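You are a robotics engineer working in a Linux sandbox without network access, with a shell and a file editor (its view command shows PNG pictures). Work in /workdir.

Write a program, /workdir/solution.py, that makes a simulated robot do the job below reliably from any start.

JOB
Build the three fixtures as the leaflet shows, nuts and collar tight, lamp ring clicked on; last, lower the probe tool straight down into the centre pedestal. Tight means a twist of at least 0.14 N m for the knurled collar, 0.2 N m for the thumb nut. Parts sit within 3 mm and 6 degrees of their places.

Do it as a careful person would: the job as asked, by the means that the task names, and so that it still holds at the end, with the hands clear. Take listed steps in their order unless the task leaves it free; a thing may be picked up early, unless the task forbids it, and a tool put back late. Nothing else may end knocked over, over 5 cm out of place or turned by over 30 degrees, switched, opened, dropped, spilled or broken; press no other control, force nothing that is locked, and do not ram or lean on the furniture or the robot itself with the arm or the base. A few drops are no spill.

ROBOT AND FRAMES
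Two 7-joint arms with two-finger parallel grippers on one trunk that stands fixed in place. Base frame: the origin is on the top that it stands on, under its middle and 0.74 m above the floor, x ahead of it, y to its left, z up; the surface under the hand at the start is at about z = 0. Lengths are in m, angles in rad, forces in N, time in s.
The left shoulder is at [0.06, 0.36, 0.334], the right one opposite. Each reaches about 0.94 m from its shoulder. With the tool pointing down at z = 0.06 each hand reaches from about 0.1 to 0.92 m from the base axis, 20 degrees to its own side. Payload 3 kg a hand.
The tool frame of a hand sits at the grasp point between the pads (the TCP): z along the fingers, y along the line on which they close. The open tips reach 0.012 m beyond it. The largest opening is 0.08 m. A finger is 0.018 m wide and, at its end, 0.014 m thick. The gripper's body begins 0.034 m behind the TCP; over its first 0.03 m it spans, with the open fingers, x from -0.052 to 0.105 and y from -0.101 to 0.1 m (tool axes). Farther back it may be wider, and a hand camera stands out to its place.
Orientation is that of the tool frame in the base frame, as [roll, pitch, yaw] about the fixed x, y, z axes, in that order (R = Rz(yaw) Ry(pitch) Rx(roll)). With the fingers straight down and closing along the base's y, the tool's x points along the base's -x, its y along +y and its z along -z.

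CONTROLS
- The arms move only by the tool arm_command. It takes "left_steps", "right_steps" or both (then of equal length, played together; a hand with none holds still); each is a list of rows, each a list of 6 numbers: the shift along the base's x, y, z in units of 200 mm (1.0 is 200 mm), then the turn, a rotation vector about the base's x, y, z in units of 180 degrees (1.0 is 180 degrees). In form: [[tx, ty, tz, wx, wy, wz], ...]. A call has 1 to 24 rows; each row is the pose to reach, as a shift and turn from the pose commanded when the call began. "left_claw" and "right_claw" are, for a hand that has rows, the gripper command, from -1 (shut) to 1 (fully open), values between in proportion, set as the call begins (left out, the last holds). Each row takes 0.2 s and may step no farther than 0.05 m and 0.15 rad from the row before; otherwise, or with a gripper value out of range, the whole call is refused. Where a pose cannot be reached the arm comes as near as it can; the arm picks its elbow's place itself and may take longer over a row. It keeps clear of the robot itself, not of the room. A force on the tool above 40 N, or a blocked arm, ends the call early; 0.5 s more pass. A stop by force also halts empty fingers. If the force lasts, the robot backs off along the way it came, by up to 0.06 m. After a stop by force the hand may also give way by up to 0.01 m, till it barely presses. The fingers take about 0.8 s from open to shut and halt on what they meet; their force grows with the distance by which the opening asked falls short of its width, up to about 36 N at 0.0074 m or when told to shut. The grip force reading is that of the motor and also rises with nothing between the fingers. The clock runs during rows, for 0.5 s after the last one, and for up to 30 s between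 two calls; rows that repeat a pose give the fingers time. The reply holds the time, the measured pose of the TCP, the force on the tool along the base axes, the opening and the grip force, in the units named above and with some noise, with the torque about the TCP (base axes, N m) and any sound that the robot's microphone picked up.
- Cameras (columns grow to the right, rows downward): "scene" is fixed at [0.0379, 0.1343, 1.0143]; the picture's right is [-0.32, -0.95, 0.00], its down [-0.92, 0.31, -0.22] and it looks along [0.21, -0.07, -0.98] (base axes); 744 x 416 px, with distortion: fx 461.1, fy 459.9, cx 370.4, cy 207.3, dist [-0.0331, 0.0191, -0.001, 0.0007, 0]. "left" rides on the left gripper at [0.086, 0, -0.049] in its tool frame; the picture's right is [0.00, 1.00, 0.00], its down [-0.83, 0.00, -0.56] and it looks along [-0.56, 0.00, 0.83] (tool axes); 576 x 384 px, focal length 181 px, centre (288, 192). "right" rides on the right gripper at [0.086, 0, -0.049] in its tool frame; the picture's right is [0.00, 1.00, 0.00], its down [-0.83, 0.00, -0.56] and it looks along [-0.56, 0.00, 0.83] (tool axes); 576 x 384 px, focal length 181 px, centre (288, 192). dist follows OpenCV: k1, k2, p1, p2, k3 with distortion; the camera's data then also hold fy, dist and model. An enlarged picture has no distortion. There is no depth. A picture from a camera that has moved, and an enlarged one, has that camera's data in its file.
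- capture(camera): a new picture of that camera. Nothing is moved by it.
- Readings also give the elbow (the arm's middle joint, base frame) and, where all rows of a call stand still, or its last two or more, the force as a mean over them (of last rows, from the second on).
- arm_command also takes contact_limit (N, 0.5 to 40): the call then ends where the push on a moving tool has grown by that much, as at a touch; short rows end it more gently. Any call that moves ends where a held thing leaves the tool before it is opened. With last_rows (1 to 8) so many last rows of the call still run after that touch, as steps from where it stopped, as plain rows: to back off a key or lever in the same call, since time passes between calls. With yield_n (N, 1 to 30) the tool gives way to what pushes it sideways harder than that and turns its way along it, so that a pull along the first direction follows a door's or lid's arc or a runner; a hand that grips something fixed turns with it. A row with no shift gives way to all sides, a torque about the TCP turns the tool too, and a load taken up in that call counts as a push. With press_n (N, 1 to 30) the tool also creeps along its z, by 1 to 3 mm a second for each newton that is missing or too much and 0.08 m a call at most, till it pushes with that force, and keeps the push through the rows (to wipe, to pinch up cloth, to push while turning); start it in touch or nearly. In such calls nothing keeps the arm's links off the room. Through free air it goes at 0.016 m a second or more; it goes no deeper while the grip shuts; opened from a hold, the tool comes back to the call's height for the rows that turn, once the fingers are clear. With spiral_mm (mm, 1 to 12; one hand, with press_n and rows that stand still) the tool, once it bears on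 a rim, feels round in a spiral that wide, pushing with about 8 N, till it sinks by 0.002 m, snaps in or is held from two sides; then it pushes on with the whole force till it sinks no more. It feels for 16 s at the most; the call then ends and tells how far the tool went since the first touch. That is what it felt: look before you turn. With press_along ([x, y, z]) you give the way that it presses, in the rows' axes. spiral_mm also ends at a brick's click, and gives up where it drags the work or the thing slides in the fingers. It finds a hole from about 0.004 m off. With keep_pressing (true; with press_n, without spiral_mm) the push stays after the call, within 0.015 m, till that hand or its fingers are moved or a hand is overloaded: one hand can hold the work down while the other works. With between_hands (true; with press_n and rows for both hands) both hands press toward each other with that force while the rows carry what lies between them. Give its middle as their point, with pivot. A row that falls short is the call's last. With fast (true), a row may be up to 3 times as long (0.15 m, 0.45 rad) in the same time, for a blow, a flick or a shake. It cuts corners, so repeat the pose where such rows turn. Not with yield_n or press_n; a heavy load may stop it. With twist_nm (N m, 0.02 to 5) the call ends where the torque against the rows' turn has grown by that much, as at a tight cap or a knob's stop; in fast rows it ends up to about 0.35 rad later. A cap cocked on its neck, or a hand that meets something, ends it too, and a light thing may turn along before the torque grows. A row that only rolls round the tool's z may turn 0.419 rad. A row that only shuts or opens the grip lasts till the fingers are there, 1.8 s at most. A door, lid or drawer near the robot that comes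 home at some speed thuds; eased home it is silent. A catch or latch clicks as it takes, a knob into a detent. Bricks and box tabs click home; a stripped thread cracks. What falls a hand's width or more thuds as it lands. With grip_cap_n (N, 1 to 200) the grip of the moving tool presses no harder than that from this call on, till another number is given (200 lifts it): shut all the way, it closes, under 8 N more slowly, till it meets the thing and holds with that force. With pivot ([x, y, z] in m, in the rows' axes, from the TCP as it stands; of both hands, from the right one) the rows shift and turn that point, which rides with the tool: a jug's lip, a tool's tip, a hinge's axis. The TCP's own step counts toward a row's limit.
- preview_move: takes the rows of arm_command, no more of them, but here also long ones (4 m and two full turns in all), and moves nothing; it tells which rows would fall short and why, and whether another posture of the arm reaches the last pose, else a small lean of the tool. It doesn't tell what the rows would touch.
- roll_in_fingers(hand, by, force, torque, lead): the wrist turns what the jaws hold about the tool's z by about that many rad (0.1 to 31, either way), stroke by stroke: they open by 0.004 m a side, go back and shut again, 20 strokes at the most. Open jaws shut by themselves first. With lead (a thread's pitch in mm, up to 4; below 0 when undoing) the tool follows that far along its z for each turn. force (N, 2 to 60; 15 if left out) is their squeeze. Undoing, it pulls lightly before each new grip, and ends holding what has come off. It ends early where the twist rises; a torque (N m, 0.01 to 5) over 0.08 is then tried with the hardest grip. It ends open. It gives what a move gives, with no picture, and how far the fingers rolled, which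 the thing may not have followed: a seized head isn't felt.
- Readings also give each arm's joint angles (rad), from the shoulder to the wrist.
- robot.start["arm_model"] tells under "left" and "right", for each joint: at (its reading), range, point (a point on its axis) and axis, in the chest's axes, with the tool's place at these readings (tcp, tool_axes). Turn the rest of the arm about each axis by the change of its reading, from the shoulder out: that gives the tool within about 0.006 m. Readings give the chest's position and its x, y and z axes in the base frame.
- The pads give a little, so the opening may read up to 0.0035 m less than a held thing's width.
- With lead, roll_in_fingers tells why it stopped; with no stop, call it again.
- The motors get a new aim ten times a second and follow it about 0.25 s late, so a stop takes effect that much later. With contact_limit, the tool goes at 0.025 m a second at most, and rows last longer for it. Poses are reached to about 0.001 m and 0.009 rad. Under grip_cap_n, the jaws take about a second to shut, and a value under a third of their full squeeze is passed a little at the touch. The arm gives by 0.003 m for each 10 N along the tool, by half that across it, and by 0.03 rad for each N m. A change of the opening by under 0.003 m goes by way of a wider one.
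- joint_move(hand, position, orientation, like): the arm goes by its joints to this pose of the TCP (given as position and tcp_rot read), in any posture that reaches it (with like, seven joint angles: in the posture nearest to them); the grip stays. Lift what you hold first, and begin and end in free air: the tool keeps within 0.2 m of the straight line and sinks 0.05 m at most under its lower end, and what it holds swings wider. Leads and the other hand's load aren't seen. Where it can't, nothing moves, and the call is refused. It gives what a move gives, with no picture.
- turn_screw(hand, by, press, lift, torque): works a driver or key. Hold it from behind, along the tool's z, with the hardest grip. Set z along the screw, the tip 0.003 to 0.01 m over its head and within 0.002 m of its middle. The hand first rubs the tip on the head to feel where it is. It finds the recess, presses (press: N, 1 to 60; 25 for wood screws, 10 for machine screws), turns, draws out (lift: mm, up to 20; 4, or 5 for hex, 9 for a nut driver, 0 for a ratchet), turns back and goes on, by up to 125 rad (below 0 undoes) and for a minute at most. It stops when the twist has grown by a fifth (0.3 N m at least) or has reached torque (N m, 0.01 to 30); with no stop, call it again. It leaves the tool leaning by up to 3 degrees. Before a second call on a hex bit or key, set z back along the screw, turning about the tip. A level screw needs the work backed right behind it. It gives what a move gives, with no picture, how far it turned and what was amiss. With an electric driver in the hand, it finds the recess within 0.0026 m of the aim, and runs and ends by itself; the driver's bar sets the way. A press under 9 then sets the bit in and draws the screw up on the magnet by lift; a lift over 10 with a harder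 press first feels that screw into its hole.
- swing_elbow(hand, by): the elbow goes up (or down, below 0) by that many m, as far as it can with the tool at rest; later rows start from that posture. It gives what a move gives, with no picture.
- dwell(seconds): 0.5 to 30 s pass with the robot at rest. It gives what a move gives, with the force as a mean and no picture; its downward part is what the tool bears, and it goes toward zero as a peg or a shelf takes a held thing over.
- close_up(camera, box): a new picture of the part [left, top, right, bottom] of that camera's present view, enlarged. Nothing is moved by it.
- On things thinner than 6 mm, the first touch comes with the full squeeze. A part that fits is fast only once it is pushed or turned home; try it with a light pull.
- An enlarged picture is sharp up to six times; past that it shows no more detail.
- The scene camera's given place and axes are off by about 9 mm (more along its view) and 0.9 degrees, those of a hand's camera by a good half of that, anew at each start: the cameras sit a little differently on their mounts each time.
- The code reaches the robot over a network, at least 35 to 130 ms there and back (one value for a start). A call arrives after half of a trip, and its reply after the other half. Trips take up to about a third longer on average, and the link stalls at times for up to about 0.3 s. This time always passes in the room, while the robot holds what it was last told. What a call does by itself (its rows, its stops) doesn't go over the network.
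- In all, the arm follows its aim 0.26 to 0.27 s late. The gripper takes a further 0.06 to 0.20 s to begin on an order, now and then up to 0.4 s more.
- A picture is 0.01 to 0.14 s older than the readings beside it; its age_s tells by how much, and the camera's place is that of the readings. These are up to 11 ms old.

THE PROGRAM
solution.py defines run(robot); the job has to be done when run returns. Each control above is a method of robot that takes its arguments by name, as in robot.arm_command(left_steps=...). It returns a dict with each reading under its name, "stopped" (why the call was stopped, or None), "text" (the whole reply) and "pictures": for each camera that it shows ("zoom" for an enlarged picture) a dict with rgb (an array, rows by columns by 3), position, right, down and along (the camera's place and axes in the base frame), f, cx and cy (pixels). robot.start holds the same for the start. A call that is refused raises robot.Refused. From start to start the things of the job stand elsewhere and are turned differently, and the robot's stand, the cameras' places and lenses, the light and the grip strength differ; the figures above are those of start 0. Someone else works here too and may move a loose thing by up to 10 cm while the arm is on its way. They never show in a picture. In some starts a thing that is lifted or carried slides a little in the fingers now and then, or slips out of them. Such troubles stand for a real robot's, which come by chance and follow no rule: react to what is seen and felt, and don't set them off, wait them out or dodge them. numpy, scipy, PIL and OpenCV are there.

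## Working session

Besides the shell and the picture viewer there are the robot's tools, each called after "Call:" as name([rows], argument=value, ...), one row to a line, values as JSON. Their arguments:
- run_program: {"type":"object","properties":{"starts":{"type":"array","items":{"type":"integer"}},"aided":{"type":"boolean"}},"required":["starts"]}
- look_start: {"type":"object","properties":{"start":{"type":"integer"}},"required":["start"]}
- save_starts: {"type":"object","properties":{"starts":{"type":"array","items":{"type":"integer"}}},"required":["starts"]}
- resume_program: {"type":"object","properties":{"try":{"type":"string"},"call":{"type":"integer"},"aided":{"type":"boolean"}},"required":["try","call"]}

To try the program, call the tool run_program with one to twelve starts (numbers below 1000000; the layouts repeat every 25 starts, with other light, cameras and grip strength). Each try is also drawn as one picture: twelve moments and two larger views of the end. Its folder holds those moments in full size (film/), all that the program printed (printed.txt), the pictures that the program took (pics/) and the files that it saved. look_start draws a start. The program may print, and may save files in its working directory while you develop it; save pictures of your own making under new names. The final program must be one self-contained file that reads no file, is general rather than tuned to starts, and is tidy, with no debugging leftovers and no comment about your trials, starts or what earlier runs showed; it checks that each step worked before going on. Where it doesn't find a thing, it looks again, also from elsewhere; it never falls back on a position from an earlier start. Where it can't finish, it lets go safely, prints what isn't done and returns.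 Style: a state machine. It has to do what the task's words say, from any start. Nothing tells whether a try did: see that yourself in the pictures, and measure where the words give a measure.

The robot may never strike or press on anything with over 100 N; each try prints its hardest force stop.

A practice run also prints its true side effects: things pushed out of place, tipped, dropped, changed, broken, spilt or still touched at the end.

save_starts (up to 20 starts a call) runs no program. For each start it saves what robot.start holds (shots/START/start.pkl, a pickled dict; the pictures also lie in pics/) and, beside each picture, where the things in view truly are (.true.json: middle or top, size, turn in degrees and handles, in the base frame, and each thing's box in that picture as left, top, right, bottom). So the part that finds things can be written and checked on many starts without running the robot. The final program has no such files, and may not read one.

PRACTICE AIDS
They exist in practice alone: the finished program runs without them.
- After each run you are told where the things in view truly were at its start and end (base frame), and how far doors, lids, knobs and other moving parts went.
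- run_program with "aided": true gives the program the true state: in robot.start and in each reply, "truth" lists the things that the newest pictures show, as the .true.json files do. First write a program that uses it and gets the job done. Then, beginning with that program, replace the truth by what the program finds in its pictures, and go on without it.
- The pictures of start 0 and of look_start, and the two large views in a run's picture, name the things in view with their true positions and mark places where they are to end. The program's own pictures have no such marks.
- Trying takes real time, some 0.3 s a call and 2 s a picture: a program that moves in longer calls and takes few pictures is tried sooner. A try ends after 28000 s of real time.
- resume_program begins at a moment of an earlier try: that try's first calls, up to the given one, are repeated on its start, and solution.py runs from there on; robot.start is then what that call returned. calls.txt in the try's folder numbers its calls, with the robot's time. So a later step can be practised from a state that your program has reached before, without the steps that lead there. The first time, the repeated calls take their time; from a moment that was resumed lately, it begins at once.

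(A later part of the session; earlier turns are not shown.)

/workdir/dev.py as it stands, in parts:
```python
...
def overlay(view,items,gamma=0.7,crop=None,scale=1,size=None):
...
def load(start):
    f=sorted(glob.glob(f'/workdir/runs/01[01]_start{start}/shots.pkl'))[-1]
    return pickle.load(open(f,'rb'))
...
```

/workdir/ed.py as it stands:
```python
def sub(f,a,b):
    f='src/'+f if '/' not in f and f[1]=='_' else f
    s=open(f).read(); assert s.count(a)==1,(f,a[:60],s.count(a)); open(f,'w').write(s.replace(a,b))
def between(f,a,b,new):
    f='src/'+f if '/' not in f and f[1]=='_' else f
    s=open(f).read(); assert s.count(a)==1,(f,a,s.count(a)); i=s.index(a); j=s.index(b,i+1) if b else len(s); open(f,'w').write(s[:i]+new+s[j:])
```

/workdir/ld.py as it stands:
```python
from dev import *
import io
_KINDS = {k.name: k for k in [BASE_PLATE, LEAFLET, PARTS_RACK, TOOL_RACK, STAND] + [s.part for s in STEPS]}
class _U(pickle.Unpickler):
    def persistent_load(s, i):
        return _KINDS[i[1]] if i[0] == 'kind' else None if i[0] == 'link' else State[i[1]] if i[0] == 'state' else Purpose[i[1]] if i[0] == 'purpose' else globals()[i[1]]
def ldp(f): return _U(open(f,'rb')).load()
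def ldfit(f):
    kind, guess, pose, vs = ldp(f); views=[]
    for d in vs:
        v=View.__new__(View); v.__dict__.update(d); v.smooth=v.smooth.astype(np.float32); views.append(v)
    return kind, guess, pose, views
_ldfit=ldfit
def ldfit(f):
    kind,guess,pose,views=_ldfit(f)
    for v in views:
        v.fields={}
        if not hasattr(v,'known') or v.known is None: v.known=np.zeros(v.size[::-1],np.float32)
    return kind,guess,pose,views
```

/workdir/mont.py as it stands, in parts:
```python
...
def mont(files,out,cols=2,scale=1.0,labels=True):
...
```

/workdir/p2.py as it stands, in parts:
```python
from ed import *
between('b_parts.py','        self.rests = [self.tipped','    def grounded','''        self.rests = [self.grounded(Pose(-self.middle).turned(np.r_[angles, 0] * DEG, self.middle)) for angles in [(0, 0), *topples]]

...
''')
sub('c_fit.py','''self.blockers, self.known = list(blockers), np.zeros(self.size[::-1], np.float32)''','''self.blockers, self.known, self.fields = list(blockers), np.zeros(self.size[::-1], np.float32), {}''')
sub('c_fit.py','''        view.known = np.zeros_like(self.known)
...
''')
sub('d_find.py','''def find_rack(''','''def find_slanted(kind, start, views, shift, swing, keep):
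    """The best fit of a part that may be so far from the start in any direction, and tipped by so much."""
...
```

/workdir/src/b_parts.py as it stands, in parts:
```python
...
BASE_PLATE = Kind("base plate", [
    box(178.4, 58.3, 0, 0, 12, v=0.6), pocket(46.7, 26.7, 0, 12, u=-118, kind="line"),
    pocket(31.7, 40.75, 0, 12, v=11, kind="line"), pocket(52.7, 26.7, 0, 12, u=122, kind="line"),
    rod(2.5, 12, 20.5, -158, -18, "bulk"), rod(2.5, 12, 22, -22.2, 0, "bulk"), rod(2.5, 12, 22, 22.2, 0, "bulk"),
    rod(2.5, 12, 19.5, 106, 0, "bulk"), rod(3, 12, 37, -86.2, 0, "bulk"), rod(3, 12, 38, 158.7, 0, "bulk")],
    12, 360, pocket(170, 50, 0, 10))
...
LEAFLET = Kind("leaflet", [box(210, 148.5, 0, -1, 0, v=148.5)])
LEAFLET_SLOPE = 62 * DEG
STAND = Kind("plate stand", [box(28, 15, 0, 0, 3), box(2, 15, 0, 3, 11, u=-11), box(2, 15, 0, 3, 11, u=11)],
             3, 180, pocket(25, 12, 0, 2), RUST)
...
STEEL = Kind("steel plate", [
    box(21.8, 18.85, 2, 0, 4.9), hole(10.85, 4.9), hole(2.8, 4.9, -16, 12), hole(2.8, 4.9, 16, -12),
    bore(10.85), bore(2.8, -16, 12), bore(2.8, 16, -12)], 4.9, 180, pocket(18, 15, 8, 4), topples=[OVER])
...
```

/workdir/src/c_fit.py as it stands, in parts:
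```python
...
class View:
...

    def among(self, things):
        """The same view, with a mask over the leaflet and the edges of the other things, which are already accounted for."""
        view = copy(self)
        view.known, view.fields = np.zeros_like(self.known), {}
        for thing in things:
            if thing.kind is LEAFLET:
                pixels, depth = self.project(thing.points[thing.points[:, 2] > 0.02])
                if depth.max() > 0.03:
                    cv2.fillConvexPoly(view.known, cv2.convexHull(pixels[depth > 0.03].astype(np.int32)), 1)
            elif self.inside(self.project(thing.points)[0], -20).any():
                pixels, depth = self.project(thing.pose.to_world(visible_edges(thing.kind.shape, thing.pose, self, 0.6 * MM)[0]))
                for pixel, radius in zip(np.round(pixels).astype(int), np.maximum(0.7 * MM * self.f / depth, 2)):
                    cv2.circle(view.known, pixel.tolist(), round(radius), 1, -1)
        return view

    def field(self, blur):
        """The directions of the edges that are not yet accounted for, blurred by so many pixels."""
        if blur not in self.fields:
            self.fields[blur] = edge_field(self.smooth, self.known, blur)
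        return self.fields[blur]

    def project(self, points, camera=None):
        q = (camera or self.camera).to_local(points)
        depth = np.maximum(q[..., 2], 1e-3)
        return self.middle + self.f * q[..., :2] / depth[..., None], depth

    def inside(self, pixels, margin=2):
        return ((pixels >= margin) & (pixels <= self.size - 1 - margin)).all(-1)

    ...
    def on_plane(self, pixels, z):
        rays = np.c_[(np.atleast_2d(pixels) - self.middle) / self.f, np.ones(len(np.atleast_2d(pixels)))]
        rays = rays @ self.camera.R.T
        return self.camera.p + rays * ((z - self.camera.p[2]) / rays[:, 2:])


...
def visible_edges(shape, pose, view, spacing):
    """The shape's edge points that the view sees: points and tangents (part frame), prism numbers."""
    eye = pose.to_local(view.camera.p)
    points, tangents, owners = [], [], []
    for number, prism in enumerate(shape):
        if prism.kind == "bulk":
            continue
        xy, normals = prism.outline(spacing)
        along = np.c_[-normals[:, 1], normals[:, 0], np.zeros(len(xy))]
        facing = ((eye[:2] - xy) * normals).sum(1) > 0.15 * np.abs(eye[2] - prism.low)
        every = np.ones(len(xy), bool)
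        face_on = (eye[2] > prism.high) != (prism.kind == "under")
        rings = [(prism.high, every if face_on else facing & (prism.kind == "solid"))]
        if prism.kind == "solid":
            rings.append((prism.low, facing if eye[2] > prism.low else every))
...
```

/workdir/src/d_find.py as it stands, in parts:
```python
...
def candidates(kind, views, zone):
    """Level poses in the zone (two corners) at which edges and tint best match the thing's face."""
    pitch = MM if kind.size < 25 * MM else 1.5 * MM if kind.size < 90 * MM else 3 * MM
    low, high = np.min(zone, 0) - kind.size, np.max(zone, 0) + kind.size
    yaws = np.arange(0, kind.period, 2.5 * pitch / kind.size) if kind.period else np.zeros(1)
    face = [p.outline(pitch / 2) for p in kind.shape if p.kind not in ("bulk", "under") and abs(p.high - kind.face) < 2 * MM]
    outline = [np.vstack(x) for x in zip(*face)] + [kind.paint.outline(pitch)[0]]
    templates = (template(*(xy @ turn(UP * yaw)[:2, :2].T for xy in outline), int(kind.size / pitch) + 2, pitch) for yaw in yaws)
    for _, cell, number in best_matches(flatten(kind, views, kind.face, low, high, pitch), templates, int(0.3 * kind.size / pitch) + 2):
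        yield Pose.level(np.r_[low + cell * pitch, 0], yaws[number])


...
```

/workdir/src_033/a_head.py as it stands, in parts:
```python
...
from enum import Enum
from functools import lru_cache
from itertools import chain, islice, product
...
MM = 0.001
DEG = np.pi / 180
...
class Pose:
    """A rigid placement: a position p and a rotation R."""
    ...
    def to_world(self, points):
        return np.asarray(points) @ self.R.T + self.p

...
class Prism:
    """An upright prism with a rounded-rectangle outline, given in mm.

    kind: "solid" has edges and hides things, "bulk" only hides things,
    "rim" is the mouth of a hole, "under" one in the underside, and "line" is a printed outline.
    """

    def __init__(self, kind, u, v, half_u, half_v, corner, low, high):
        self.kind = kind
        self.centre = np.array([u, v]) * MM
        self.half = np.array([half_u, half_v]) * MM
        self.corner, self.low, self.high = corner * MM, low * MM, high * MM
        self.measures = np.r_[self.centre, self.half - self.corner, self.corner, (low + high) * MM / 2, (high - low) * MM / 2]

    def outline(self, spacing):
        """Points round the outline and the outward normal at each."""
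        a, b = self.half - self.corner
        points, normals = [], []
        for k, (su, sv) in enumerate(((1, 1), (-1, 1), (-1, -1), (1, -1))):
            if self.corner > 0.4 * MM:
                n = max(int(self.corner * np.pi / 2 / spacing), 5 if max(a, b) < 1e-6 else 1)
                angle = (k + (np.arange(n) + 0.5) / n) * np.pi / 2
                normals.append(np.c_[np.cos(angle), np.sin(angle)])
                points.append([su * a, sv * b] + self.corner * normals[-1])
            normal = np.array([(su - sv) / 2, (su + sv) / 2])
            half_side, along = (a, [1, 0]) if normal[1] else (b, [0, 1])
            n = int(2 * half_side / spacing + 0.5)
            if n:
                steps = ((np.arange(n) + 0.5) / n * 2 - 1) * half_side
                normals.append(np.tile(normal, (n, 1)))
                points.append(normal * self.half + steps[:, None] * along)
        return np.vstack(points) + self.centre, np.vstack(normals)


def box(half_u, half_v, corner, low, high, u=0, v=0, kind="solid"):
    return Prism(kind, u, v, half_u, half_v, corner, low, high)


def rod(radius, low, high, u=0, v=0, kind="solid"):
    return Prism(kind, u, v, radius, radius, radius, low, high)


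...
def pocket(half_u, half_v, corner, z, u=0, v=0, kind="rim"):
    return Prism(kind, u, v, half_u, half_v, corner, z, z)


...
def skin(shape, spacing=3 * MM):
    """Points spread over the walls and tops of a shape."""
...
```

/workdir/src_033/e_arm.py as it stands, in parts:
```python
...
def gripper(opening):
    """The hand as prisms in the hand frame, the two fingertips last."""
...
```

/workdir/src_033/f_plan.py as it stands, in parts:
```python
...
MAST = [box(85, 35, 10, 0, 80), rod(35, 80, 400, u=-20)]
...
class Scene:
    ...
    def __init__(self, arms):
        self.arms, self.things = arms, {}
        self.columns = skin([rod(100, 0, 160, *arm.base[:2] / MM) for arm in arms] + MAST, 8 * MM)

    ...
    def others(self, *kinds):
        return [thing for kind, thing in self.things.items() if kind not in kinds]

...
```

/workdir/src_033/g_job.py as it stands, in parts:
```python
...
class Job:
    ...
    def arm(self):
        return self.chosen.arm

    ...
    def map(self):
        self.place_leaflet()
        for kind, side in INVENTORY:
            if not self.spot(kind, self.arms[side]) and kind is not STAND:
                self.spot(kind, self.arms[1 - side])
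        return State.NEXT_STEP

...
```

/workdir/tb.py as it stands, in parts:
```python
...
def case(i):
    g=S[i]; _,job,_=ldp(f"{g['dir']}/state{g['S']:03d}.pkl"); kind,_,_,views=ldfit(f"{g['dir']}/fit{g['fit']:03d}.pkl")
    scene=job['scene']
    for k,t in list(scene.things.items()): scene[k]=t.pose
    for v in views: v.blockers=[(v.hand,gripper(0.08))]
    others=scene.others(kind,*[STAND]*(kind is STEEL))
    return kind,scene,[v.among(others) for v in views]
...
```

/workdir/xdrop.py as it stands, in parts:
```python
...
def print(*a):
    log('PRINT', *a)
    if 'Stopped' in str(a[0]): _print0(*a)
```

View /workdir/v/a.png

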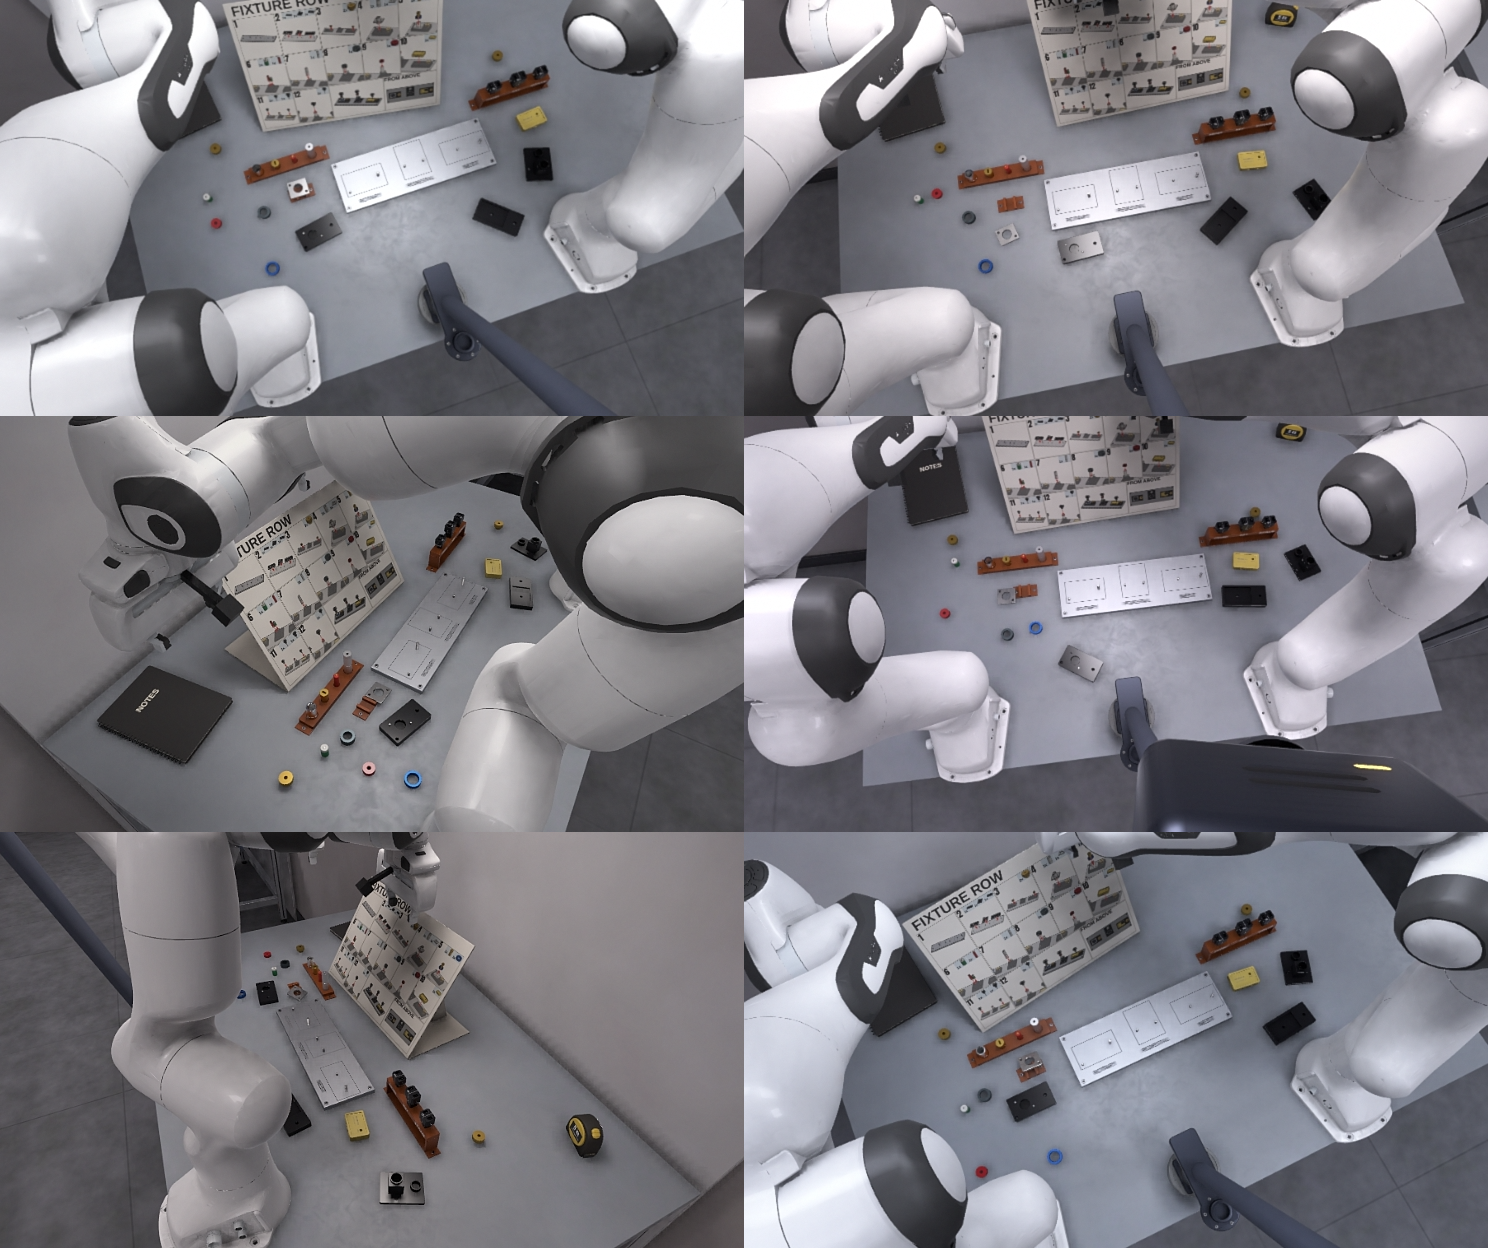

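```bash
cd /workdir && python3 - <<'E'
import pickle
S=pickle.load(open('set.pkl','rb'))
for i,g in enumerate(S): print(i,g['dir'][5:],g['S'],g['part'],g['plan'],end=' | ')
E
cat > tn.py <<'E'
from tb import *
ims=[]
for i in map(int,sys.argv[1:]):
    kind,scene,views=case(i)
    for v in views:
        v2=copy(v); v2.smooth=v.smooth*(1-0.5*v.known[...,None]); ims.append(overlay(v2,[],size=(384,256)))
mont(ims,'v/a.png',4)
E
python3 tn.py 62 102 107 57
```

```text
0 029_start0 48 first thumb nut 49 | 1 029_start1 64 first thumb nut 65 | 2 029_start1 70 first thumb nut 71 | 3 029_start1 76 first thumb nut 77 | 4 029_start1 82 first thumb nut 83 | 5 029_start1 88 first thumb nut 89 | 6 029_start1 94 first thumb nut 95 | 7 029_start1 100 first thumb nut 101 | 8 029_start5 58 first thumb nut 59 | 9 029_start5 64 first thumb nut 65 | 10 029_start5 70 first thumb nut 71 | 11 029_start5 76 first thumb nut 77 | 12 029_start5 82 first thumb nut 83 | 13 029_start5 88 first thumb nut 89 | 14 029_start5 94 first thumb nut 95 | 15 029_start6 35 nest base 36 | 16 029_start6 97 steel plate 99 | 17 029_start6 103 steel plate 105 | 18 029_start7 35 nest base 36 | 19 031_start0 36 nest base 39 | 20 031_start0 57 nest base 60 | 21 031_start0 104 second thumb nut 107 | 22 031_start0 159 steel plate 162 | 23 031_start0 191 blue ring 194 | 24 031_start0 299 reader housing None | 25 031_start0 307 reader housing None | 26 031_start0 317 reader housing None | 27 031_start0 322 reader housing None | 28 031_start1 33 nest base 36 | 29 031_start2 8 rotary base 11 | 30 031_start2 14 rotary base 17 | 31 031_start2 54 nest base 57 | 32 031_start2 146 steel plate 151 | 33 031_start2 154 steel plate 157 | 34 031_start5 33 nest base 36 | 35 031_start5 103 steel plate 106 | 36 031_start5 109 steel plate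 112 | 37 031_start5 142 steel plate 145 | 38 031_start5 148 steel plate 151 | 39 031_start6 34 nest base 37 | 40 031_start6 187 blue ring 190 | 41 031_start7 7 rotary base 10 | 42 031_start7 39 nest base 42 | 43 031_start7 45 nest base 48 | 44 031_start7 95 second thumb nut 98 | 45 031_start7 105 second thumb nut None | 46 031_start7 106 second thumb nut None | 47 031_start7 107 second thumb nut None | 48 031_start7 124 second thumb nut None | 49 032_start3 68 second thumb nut 71 | 50 033_start8 10 rotary base 13 | 51 033_start8 68 nest base 73 | 52 033_start8 76 nest base 79 | 53 033_start8 82 nest base 85 | 54 033_start8 88 nest base 96 | 55 033_start8 93 nest base 96 | 56 033_start8 99 nest base 102 | 57 033_start8 105 nest base 108 | 58 033_start8 111 nest base 114 | 59 033_start8 129 first thumb nut 133 | 60 033_start8 130 first thumb nut 133 | 61 033_start8 149 second thumb nut 152 | 62 033_start8 165 chrome barrel 173 | 63 033_start8 166 chrome barrel 173 | 64 033_start8 169 chrome barrel 173 | 65 033_start8 170 chrome barrel 173 | 66 033_start8 176 chrome barrel None | 67 033_start8 177 chrome barrel None | 68 033_start8 180 chrome barrel None | 69 033_start8 194 chrome barrel None | 70 033_start8 209 chrome barrel None | 71 033_start8 217 chrome barrel None | 72 033_start8 236 spring contact 239 | 73 033_start8 242 spring contact 245 | 74 033_start8 248 spring contact 251 | 75 033_start8 254 spring contact 257 | 76 033_start8 296 green cell 299 | 77 033_start8 322 pedestal barrel 325 | 78 033_start8 340 knurled collar 343 | 79 033_start8 356 lamp ring 359 | 80 033_start8 383 reader housing 386 | 81 033_start8 424 probe tool 427 | 82 033_start9 10 rotary base 22 | 83 033_start9 19 rotary base 22 | 84 033_start9 27 rotary base 30 | 85 033_start9 33 rotary base 36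 | 86 033_start9 57 pedestal block None | 87 033_start9 59 pedestal block None | 88 033_start9 61 pedestal block None | 89 033_start9 62 pedestal block None | 90 033_start9 63 pedestal block None | 91 033_start9 78 pedestal block None | 92 033_start9 80 pedestal block None | 93 033_start9 90 pedestal block None | 94 033_start9 91 pedestal block None | 95 033_start9 92 pedestal block None | 96 033_start9 135 nest base 138 | 97 033_start9 143 nest base 148 | 98 033_start9 151 nest base 154 | 99 033_start9 169 first thumb nut 172 | 100 033_start9 187 second thumb nut 190 | 101 033_start9 197 second thumb nut 200 | 102 033_start9 221 chrome barrel 245 | 103 033_start9 222 chrome barrel 245 | 104 033_start9 227 chrome barrel 245 | 105 033_start9 230 chrome barrel 245 | 106 033_start9 253 reader housing 256 | 107 033_start9 277 stylus tool 280 | 
```

View /workdir/v/a.png

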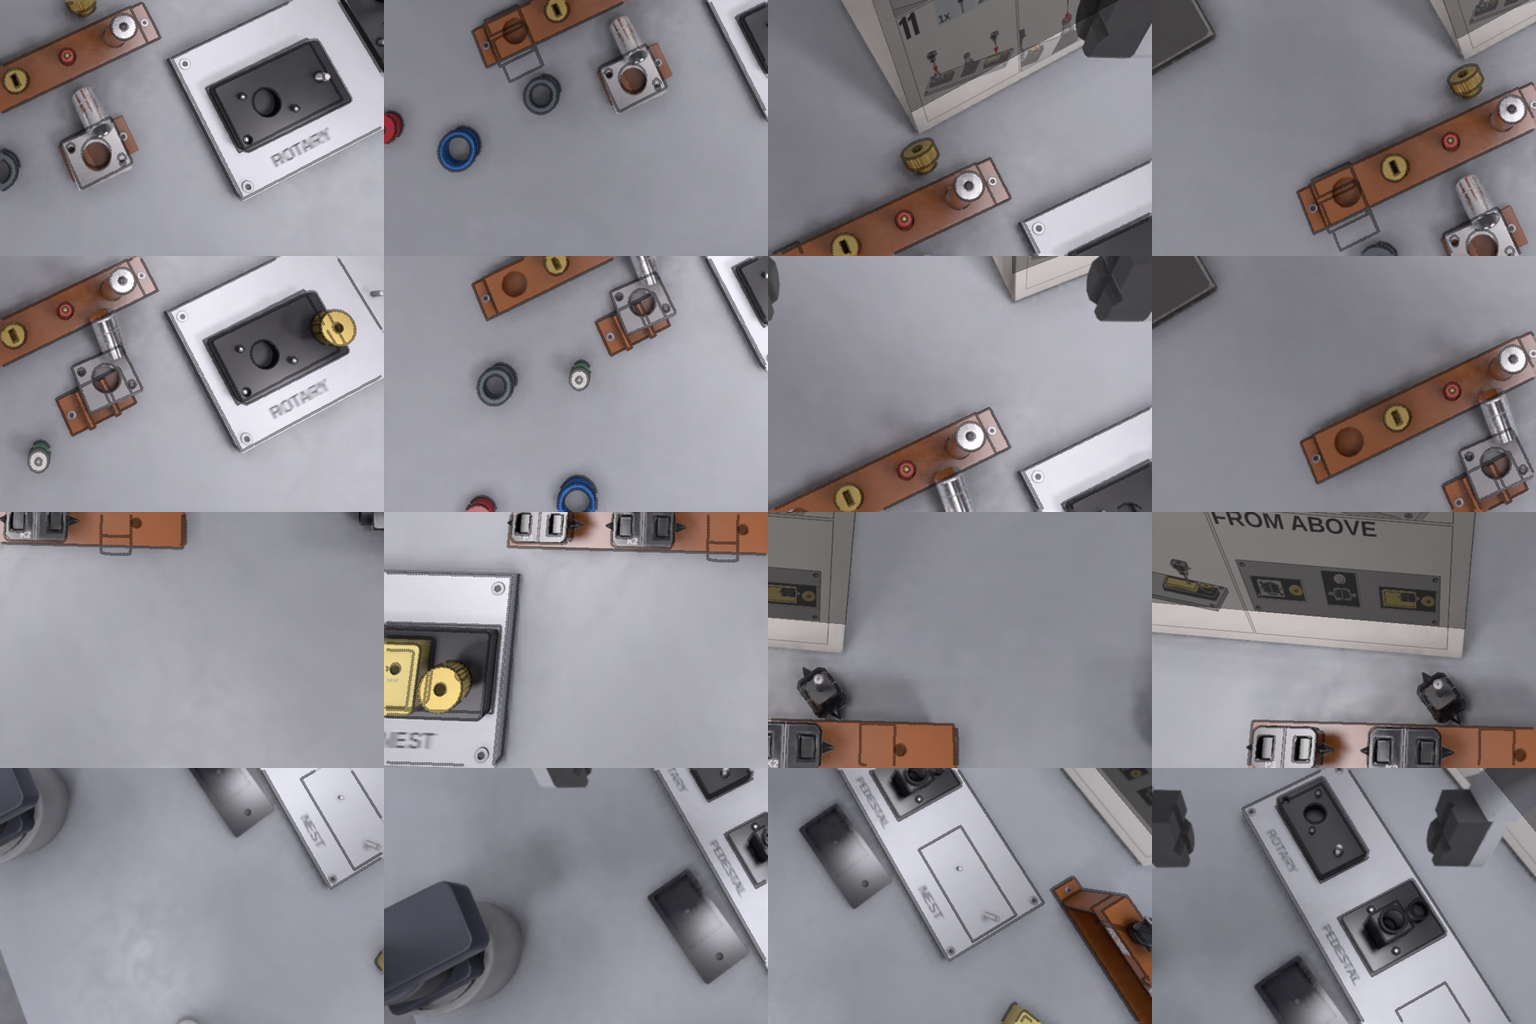

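```bash
cd /workdir && cat > p3.py <<'E'
from ed import *
sub('a_head.py','''    "rim" is the mouth of a hole, "under" one in the underside, and "line" is a printed outline.
''','''    "rim" is the mouth of a hole, "under" one in the underside, "line" is a printed outline
    and "print" a patch with lettering or screws.
''')
sub('b_parts.py','''rod(3, 12, 37, -86.2, 0, "bulk"), rod(3, 12, 38, 158.7, 0, "bulk")],''','''rod(3, 12, 37, -86.2, 0, "bulk"), rod(3, 12, 38, 158.7, 0, "bulk"),
    pocket(178, 9, 0, 12, v=-48, kind="print"), *(pocket(6, 6, 0, 12, u, 50, "print") for u in (-169, 169))],''')
sub('c_fit.py','''        if prism.kind == "bulk":
            continue''','''        if prism.kind in ("bulk", "print"):
            continue''')
sub('d_find.py','''p.kind not in ("bulk", "under") and''','''p.kind not in ("bulk", "print", "under") and''')
between('c_fit.py','    def among(self, things):','    def field(self, blur):','''    def among(self, things, fittings, largest):
        """The same view, with masks for what is already accounted for. largest: the area that a lost part can cover.

        known marks the edges of the things. strange is -1 on the bare table, 0 on the things and fittings, and 1 elsewhere.
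        """
        view = copy(self)
        view.known, view.fields = np.zeros_like(self.known), {}
        covered = self.silhouette(fittings + self.blockers)
        for thing in things:
            if thing.kind is LEAFLET:
                view.known += self.silhouette([(thing.pose, LEAFLET_PICTURES)]) * (1 - view.known)
            elif self.inside(self.project(thing.points)[0], -20).any():
                pixels, depth = self.project(thing.pose.to_world(visible_edges(thing.kind.shape, thing.pose, self, 0.6 * MM)[0]))
                for pixel, radius in zip(np.round(pixels).astype(int), np.maximum(0.7 * MM * self.f / depth, 2)):
                    cv2.circle(view.known, pixel.tolist(), round(radius), 1, -1)
            covered |= self.silhouette([(thing.pose, thing.kind.shape[thing.kind is BASE_PLATE:])])
        scale = self.f / self.project(self.on_plane(self.size / 2, 0))[1][0]

        def grown(mask, radius):
            return cv2.distanceTransform(np.uint8(mask == 0), cv2.DIST_L2, 3) <= radius * scale

        covered = grown(covered, 1.5 * MM)
        walls = (np.linalg.norm(view.field(0.7), axis=-1) > 0.3) & ~grown(view.known, MM)
        _, regions, measures, _ = cv2.connectedComponentsWithStats(np.uint8(~grown(walls, 1.5 * MM) & ~covered), connectivity=4)
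        wide = np.r_[np.flatnonzero(measures[:, cv2.CC_STAT_AREA] > largest * scale ** 2), regions[[0, -1]].flat, regions[:, [0, -1]].flat]
        bare = grown(np.isin(regions, wide) & (regions > 0), 1.5 * MM + 1.5 / scale)
        view.strange = np.float32(~covered * (1 - 2 * bare))
        return view

    def silhouette(self, items):
        """The pixels that these shapes (pose, shape) cover."""
        mask = np.zeros(self.size[::-1], np.uint8)
        for pose, shape in items:
            for prism in shape:
                if prism.kind in ("solid", "bulk", "print"):
                    pixels, depth = self.project(pose.to_world(prism.rims))
                    if depth.max() > 0.01:
                        cv2.fillConvexPoly(mask, cv2.convexHull(np.round(pixels[depth > 0.01]).astype(np.int32)), 1)
        return mask

''')
sub('a_head.py','''    def outline(self, spacing):''','''    @cached_property
    def rims(self):
        """Points round the prism's lower and upper edges."""
        xy = self.outline(self.half.min() / 6)[0]
        return np.vstack([np.c_[xy, np.full(len(xy), z)] for z in (self.low, self.high)])

    def outline(self, spacing):''')
sub('a_head.py','from functools import lru_cache','from functools import cached_property, lru_cache')
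sub('b_parts.py','''LEAFLET_SLOPE = 62 * DEG''','''LEAFLET_PICTURES, LEAFLET_SLOPE = [box(210, 137, 0, -1, 0, v=160)], 62 * DEG''')
sub('f_plan.py','''        self.columns = skin([rod(100, 0, 160, *arm.base[:2] / MM) for arm in arms] + MAST, 8 * MM)''','''        self.fittings = [rod(100, 0, 160, *arm.base[:2] / MM) for arm in arms] + MAST
        self.columns = skin(self.fittings, 8 * MM)''')
E
python3 p3.py && cat > tb.py <<'E'
from ld import *
import sys,time
S=pickle.load(open('set.pkl','rb'))
def among(scene,kind,views):
    fit=[rod(100, 0, 160, 60, y) for y in (360,-360)] + MAST
    return [v.among(scene.others(kind,*[STAND]*(kind is STEEL)),[(Pose(),fit)],3*kind.reach**2) for v in views]
def case(i):
    g=S[i]; _,job,_=ldp(f"{g['dir']}/state{g['S']:03d}.pkl"); kind,_,_,views=ldfit(f"{g['dir']}/fit{g['fit']:03d}.pkl")
    scene=job['scene']
    for k,t in list(scene.things.items()): scene[k]=t.pose
    for v in views: v.blockers=[(v.hand,gripper(0.08))]
    return kind,scene,among(scene,kind,views)
def tinted(v):
    v2=copy(v); s=v.strange[...,None]; v2.smooth=np.where(s>0,v.smooth*0.6+[100,0,0],np.where(s<0,v.smooth,v.smooth*0.6+[0,0,60])); return v2
E
cat > tn.py <<'E'
from tb import *
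ims=[]
for i in map(int,sys.argv[1:]):
    t=time.time(); kind,scene,views=case(i); print(time.time()-t)
    for v in views: ims.append(overlay(tinted(v),[],size=(384,256)))
mont(ims,'v/a.png',4)
E
python3 tn.py 62 102 107 57
```

```text
0.9003491401672363
0.7510759830474854
0.6286320686340332
0.7472662925720215
```

View /workdir/v/a.png

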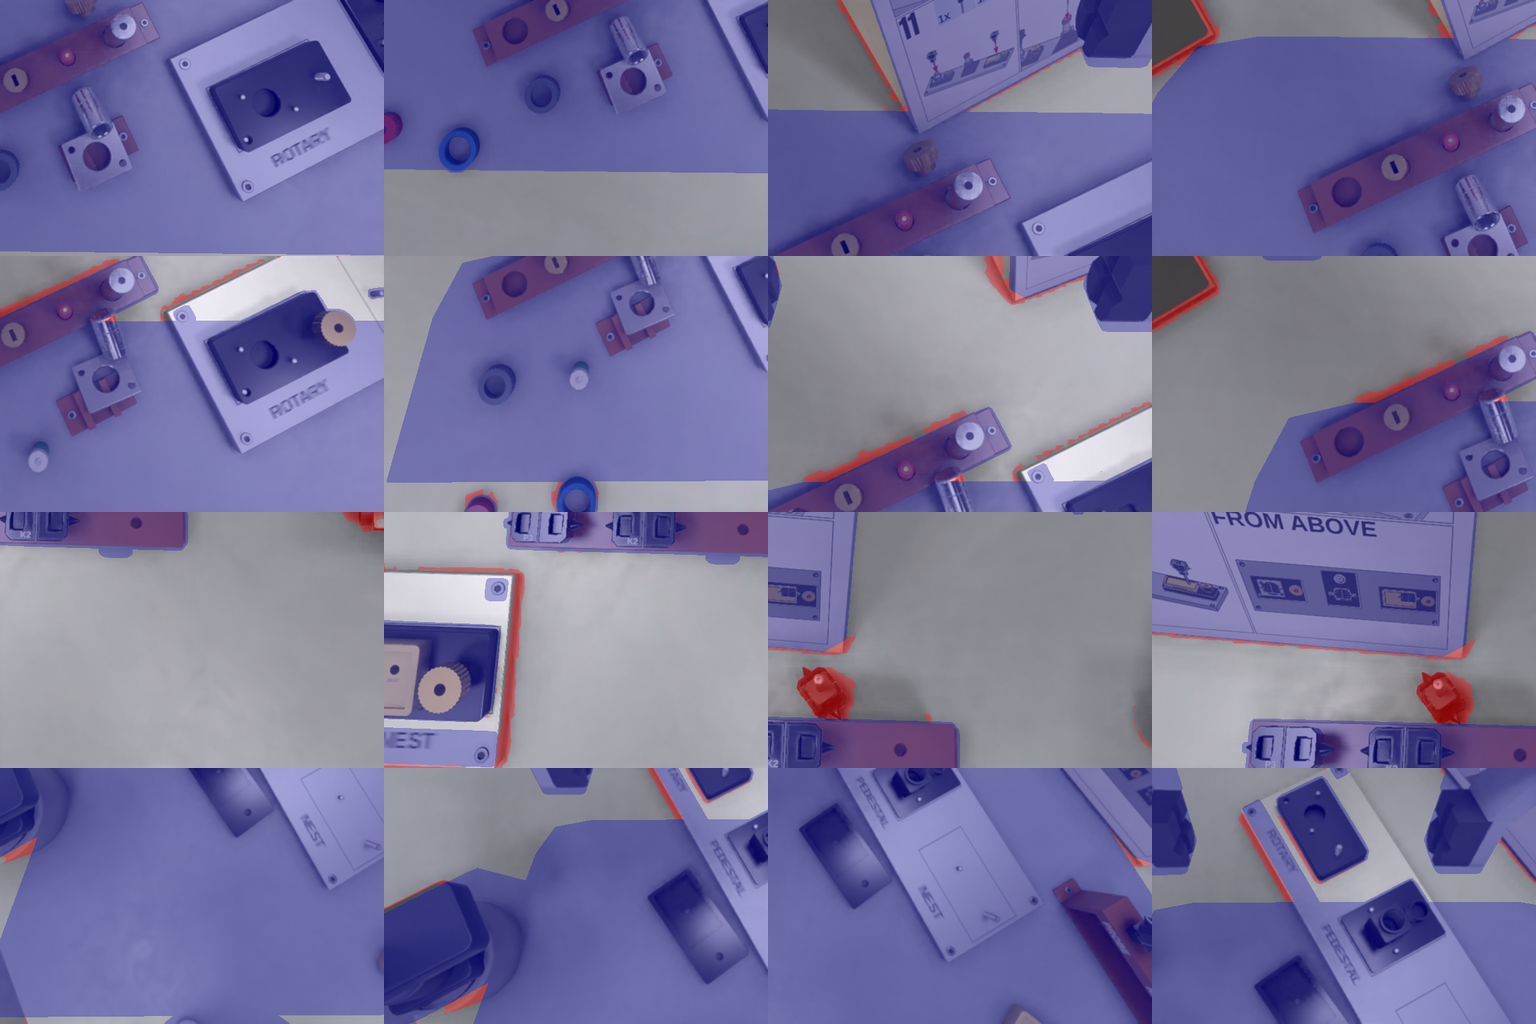

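```bash
cd /workdir && sed -i 's/if depth.max() > 0.01:/if depth.max() > 0.03:/; s/pixels\[depth > 0.01\]/pixels[depth > 0.03]/' src/c_fit.py && python3 tn.py 62 102 57 86 59
```

```text
0.8196933269500732
0.7564239501953125
0.6720662117004395
0.5523521900177002
0.6687281131744385
```

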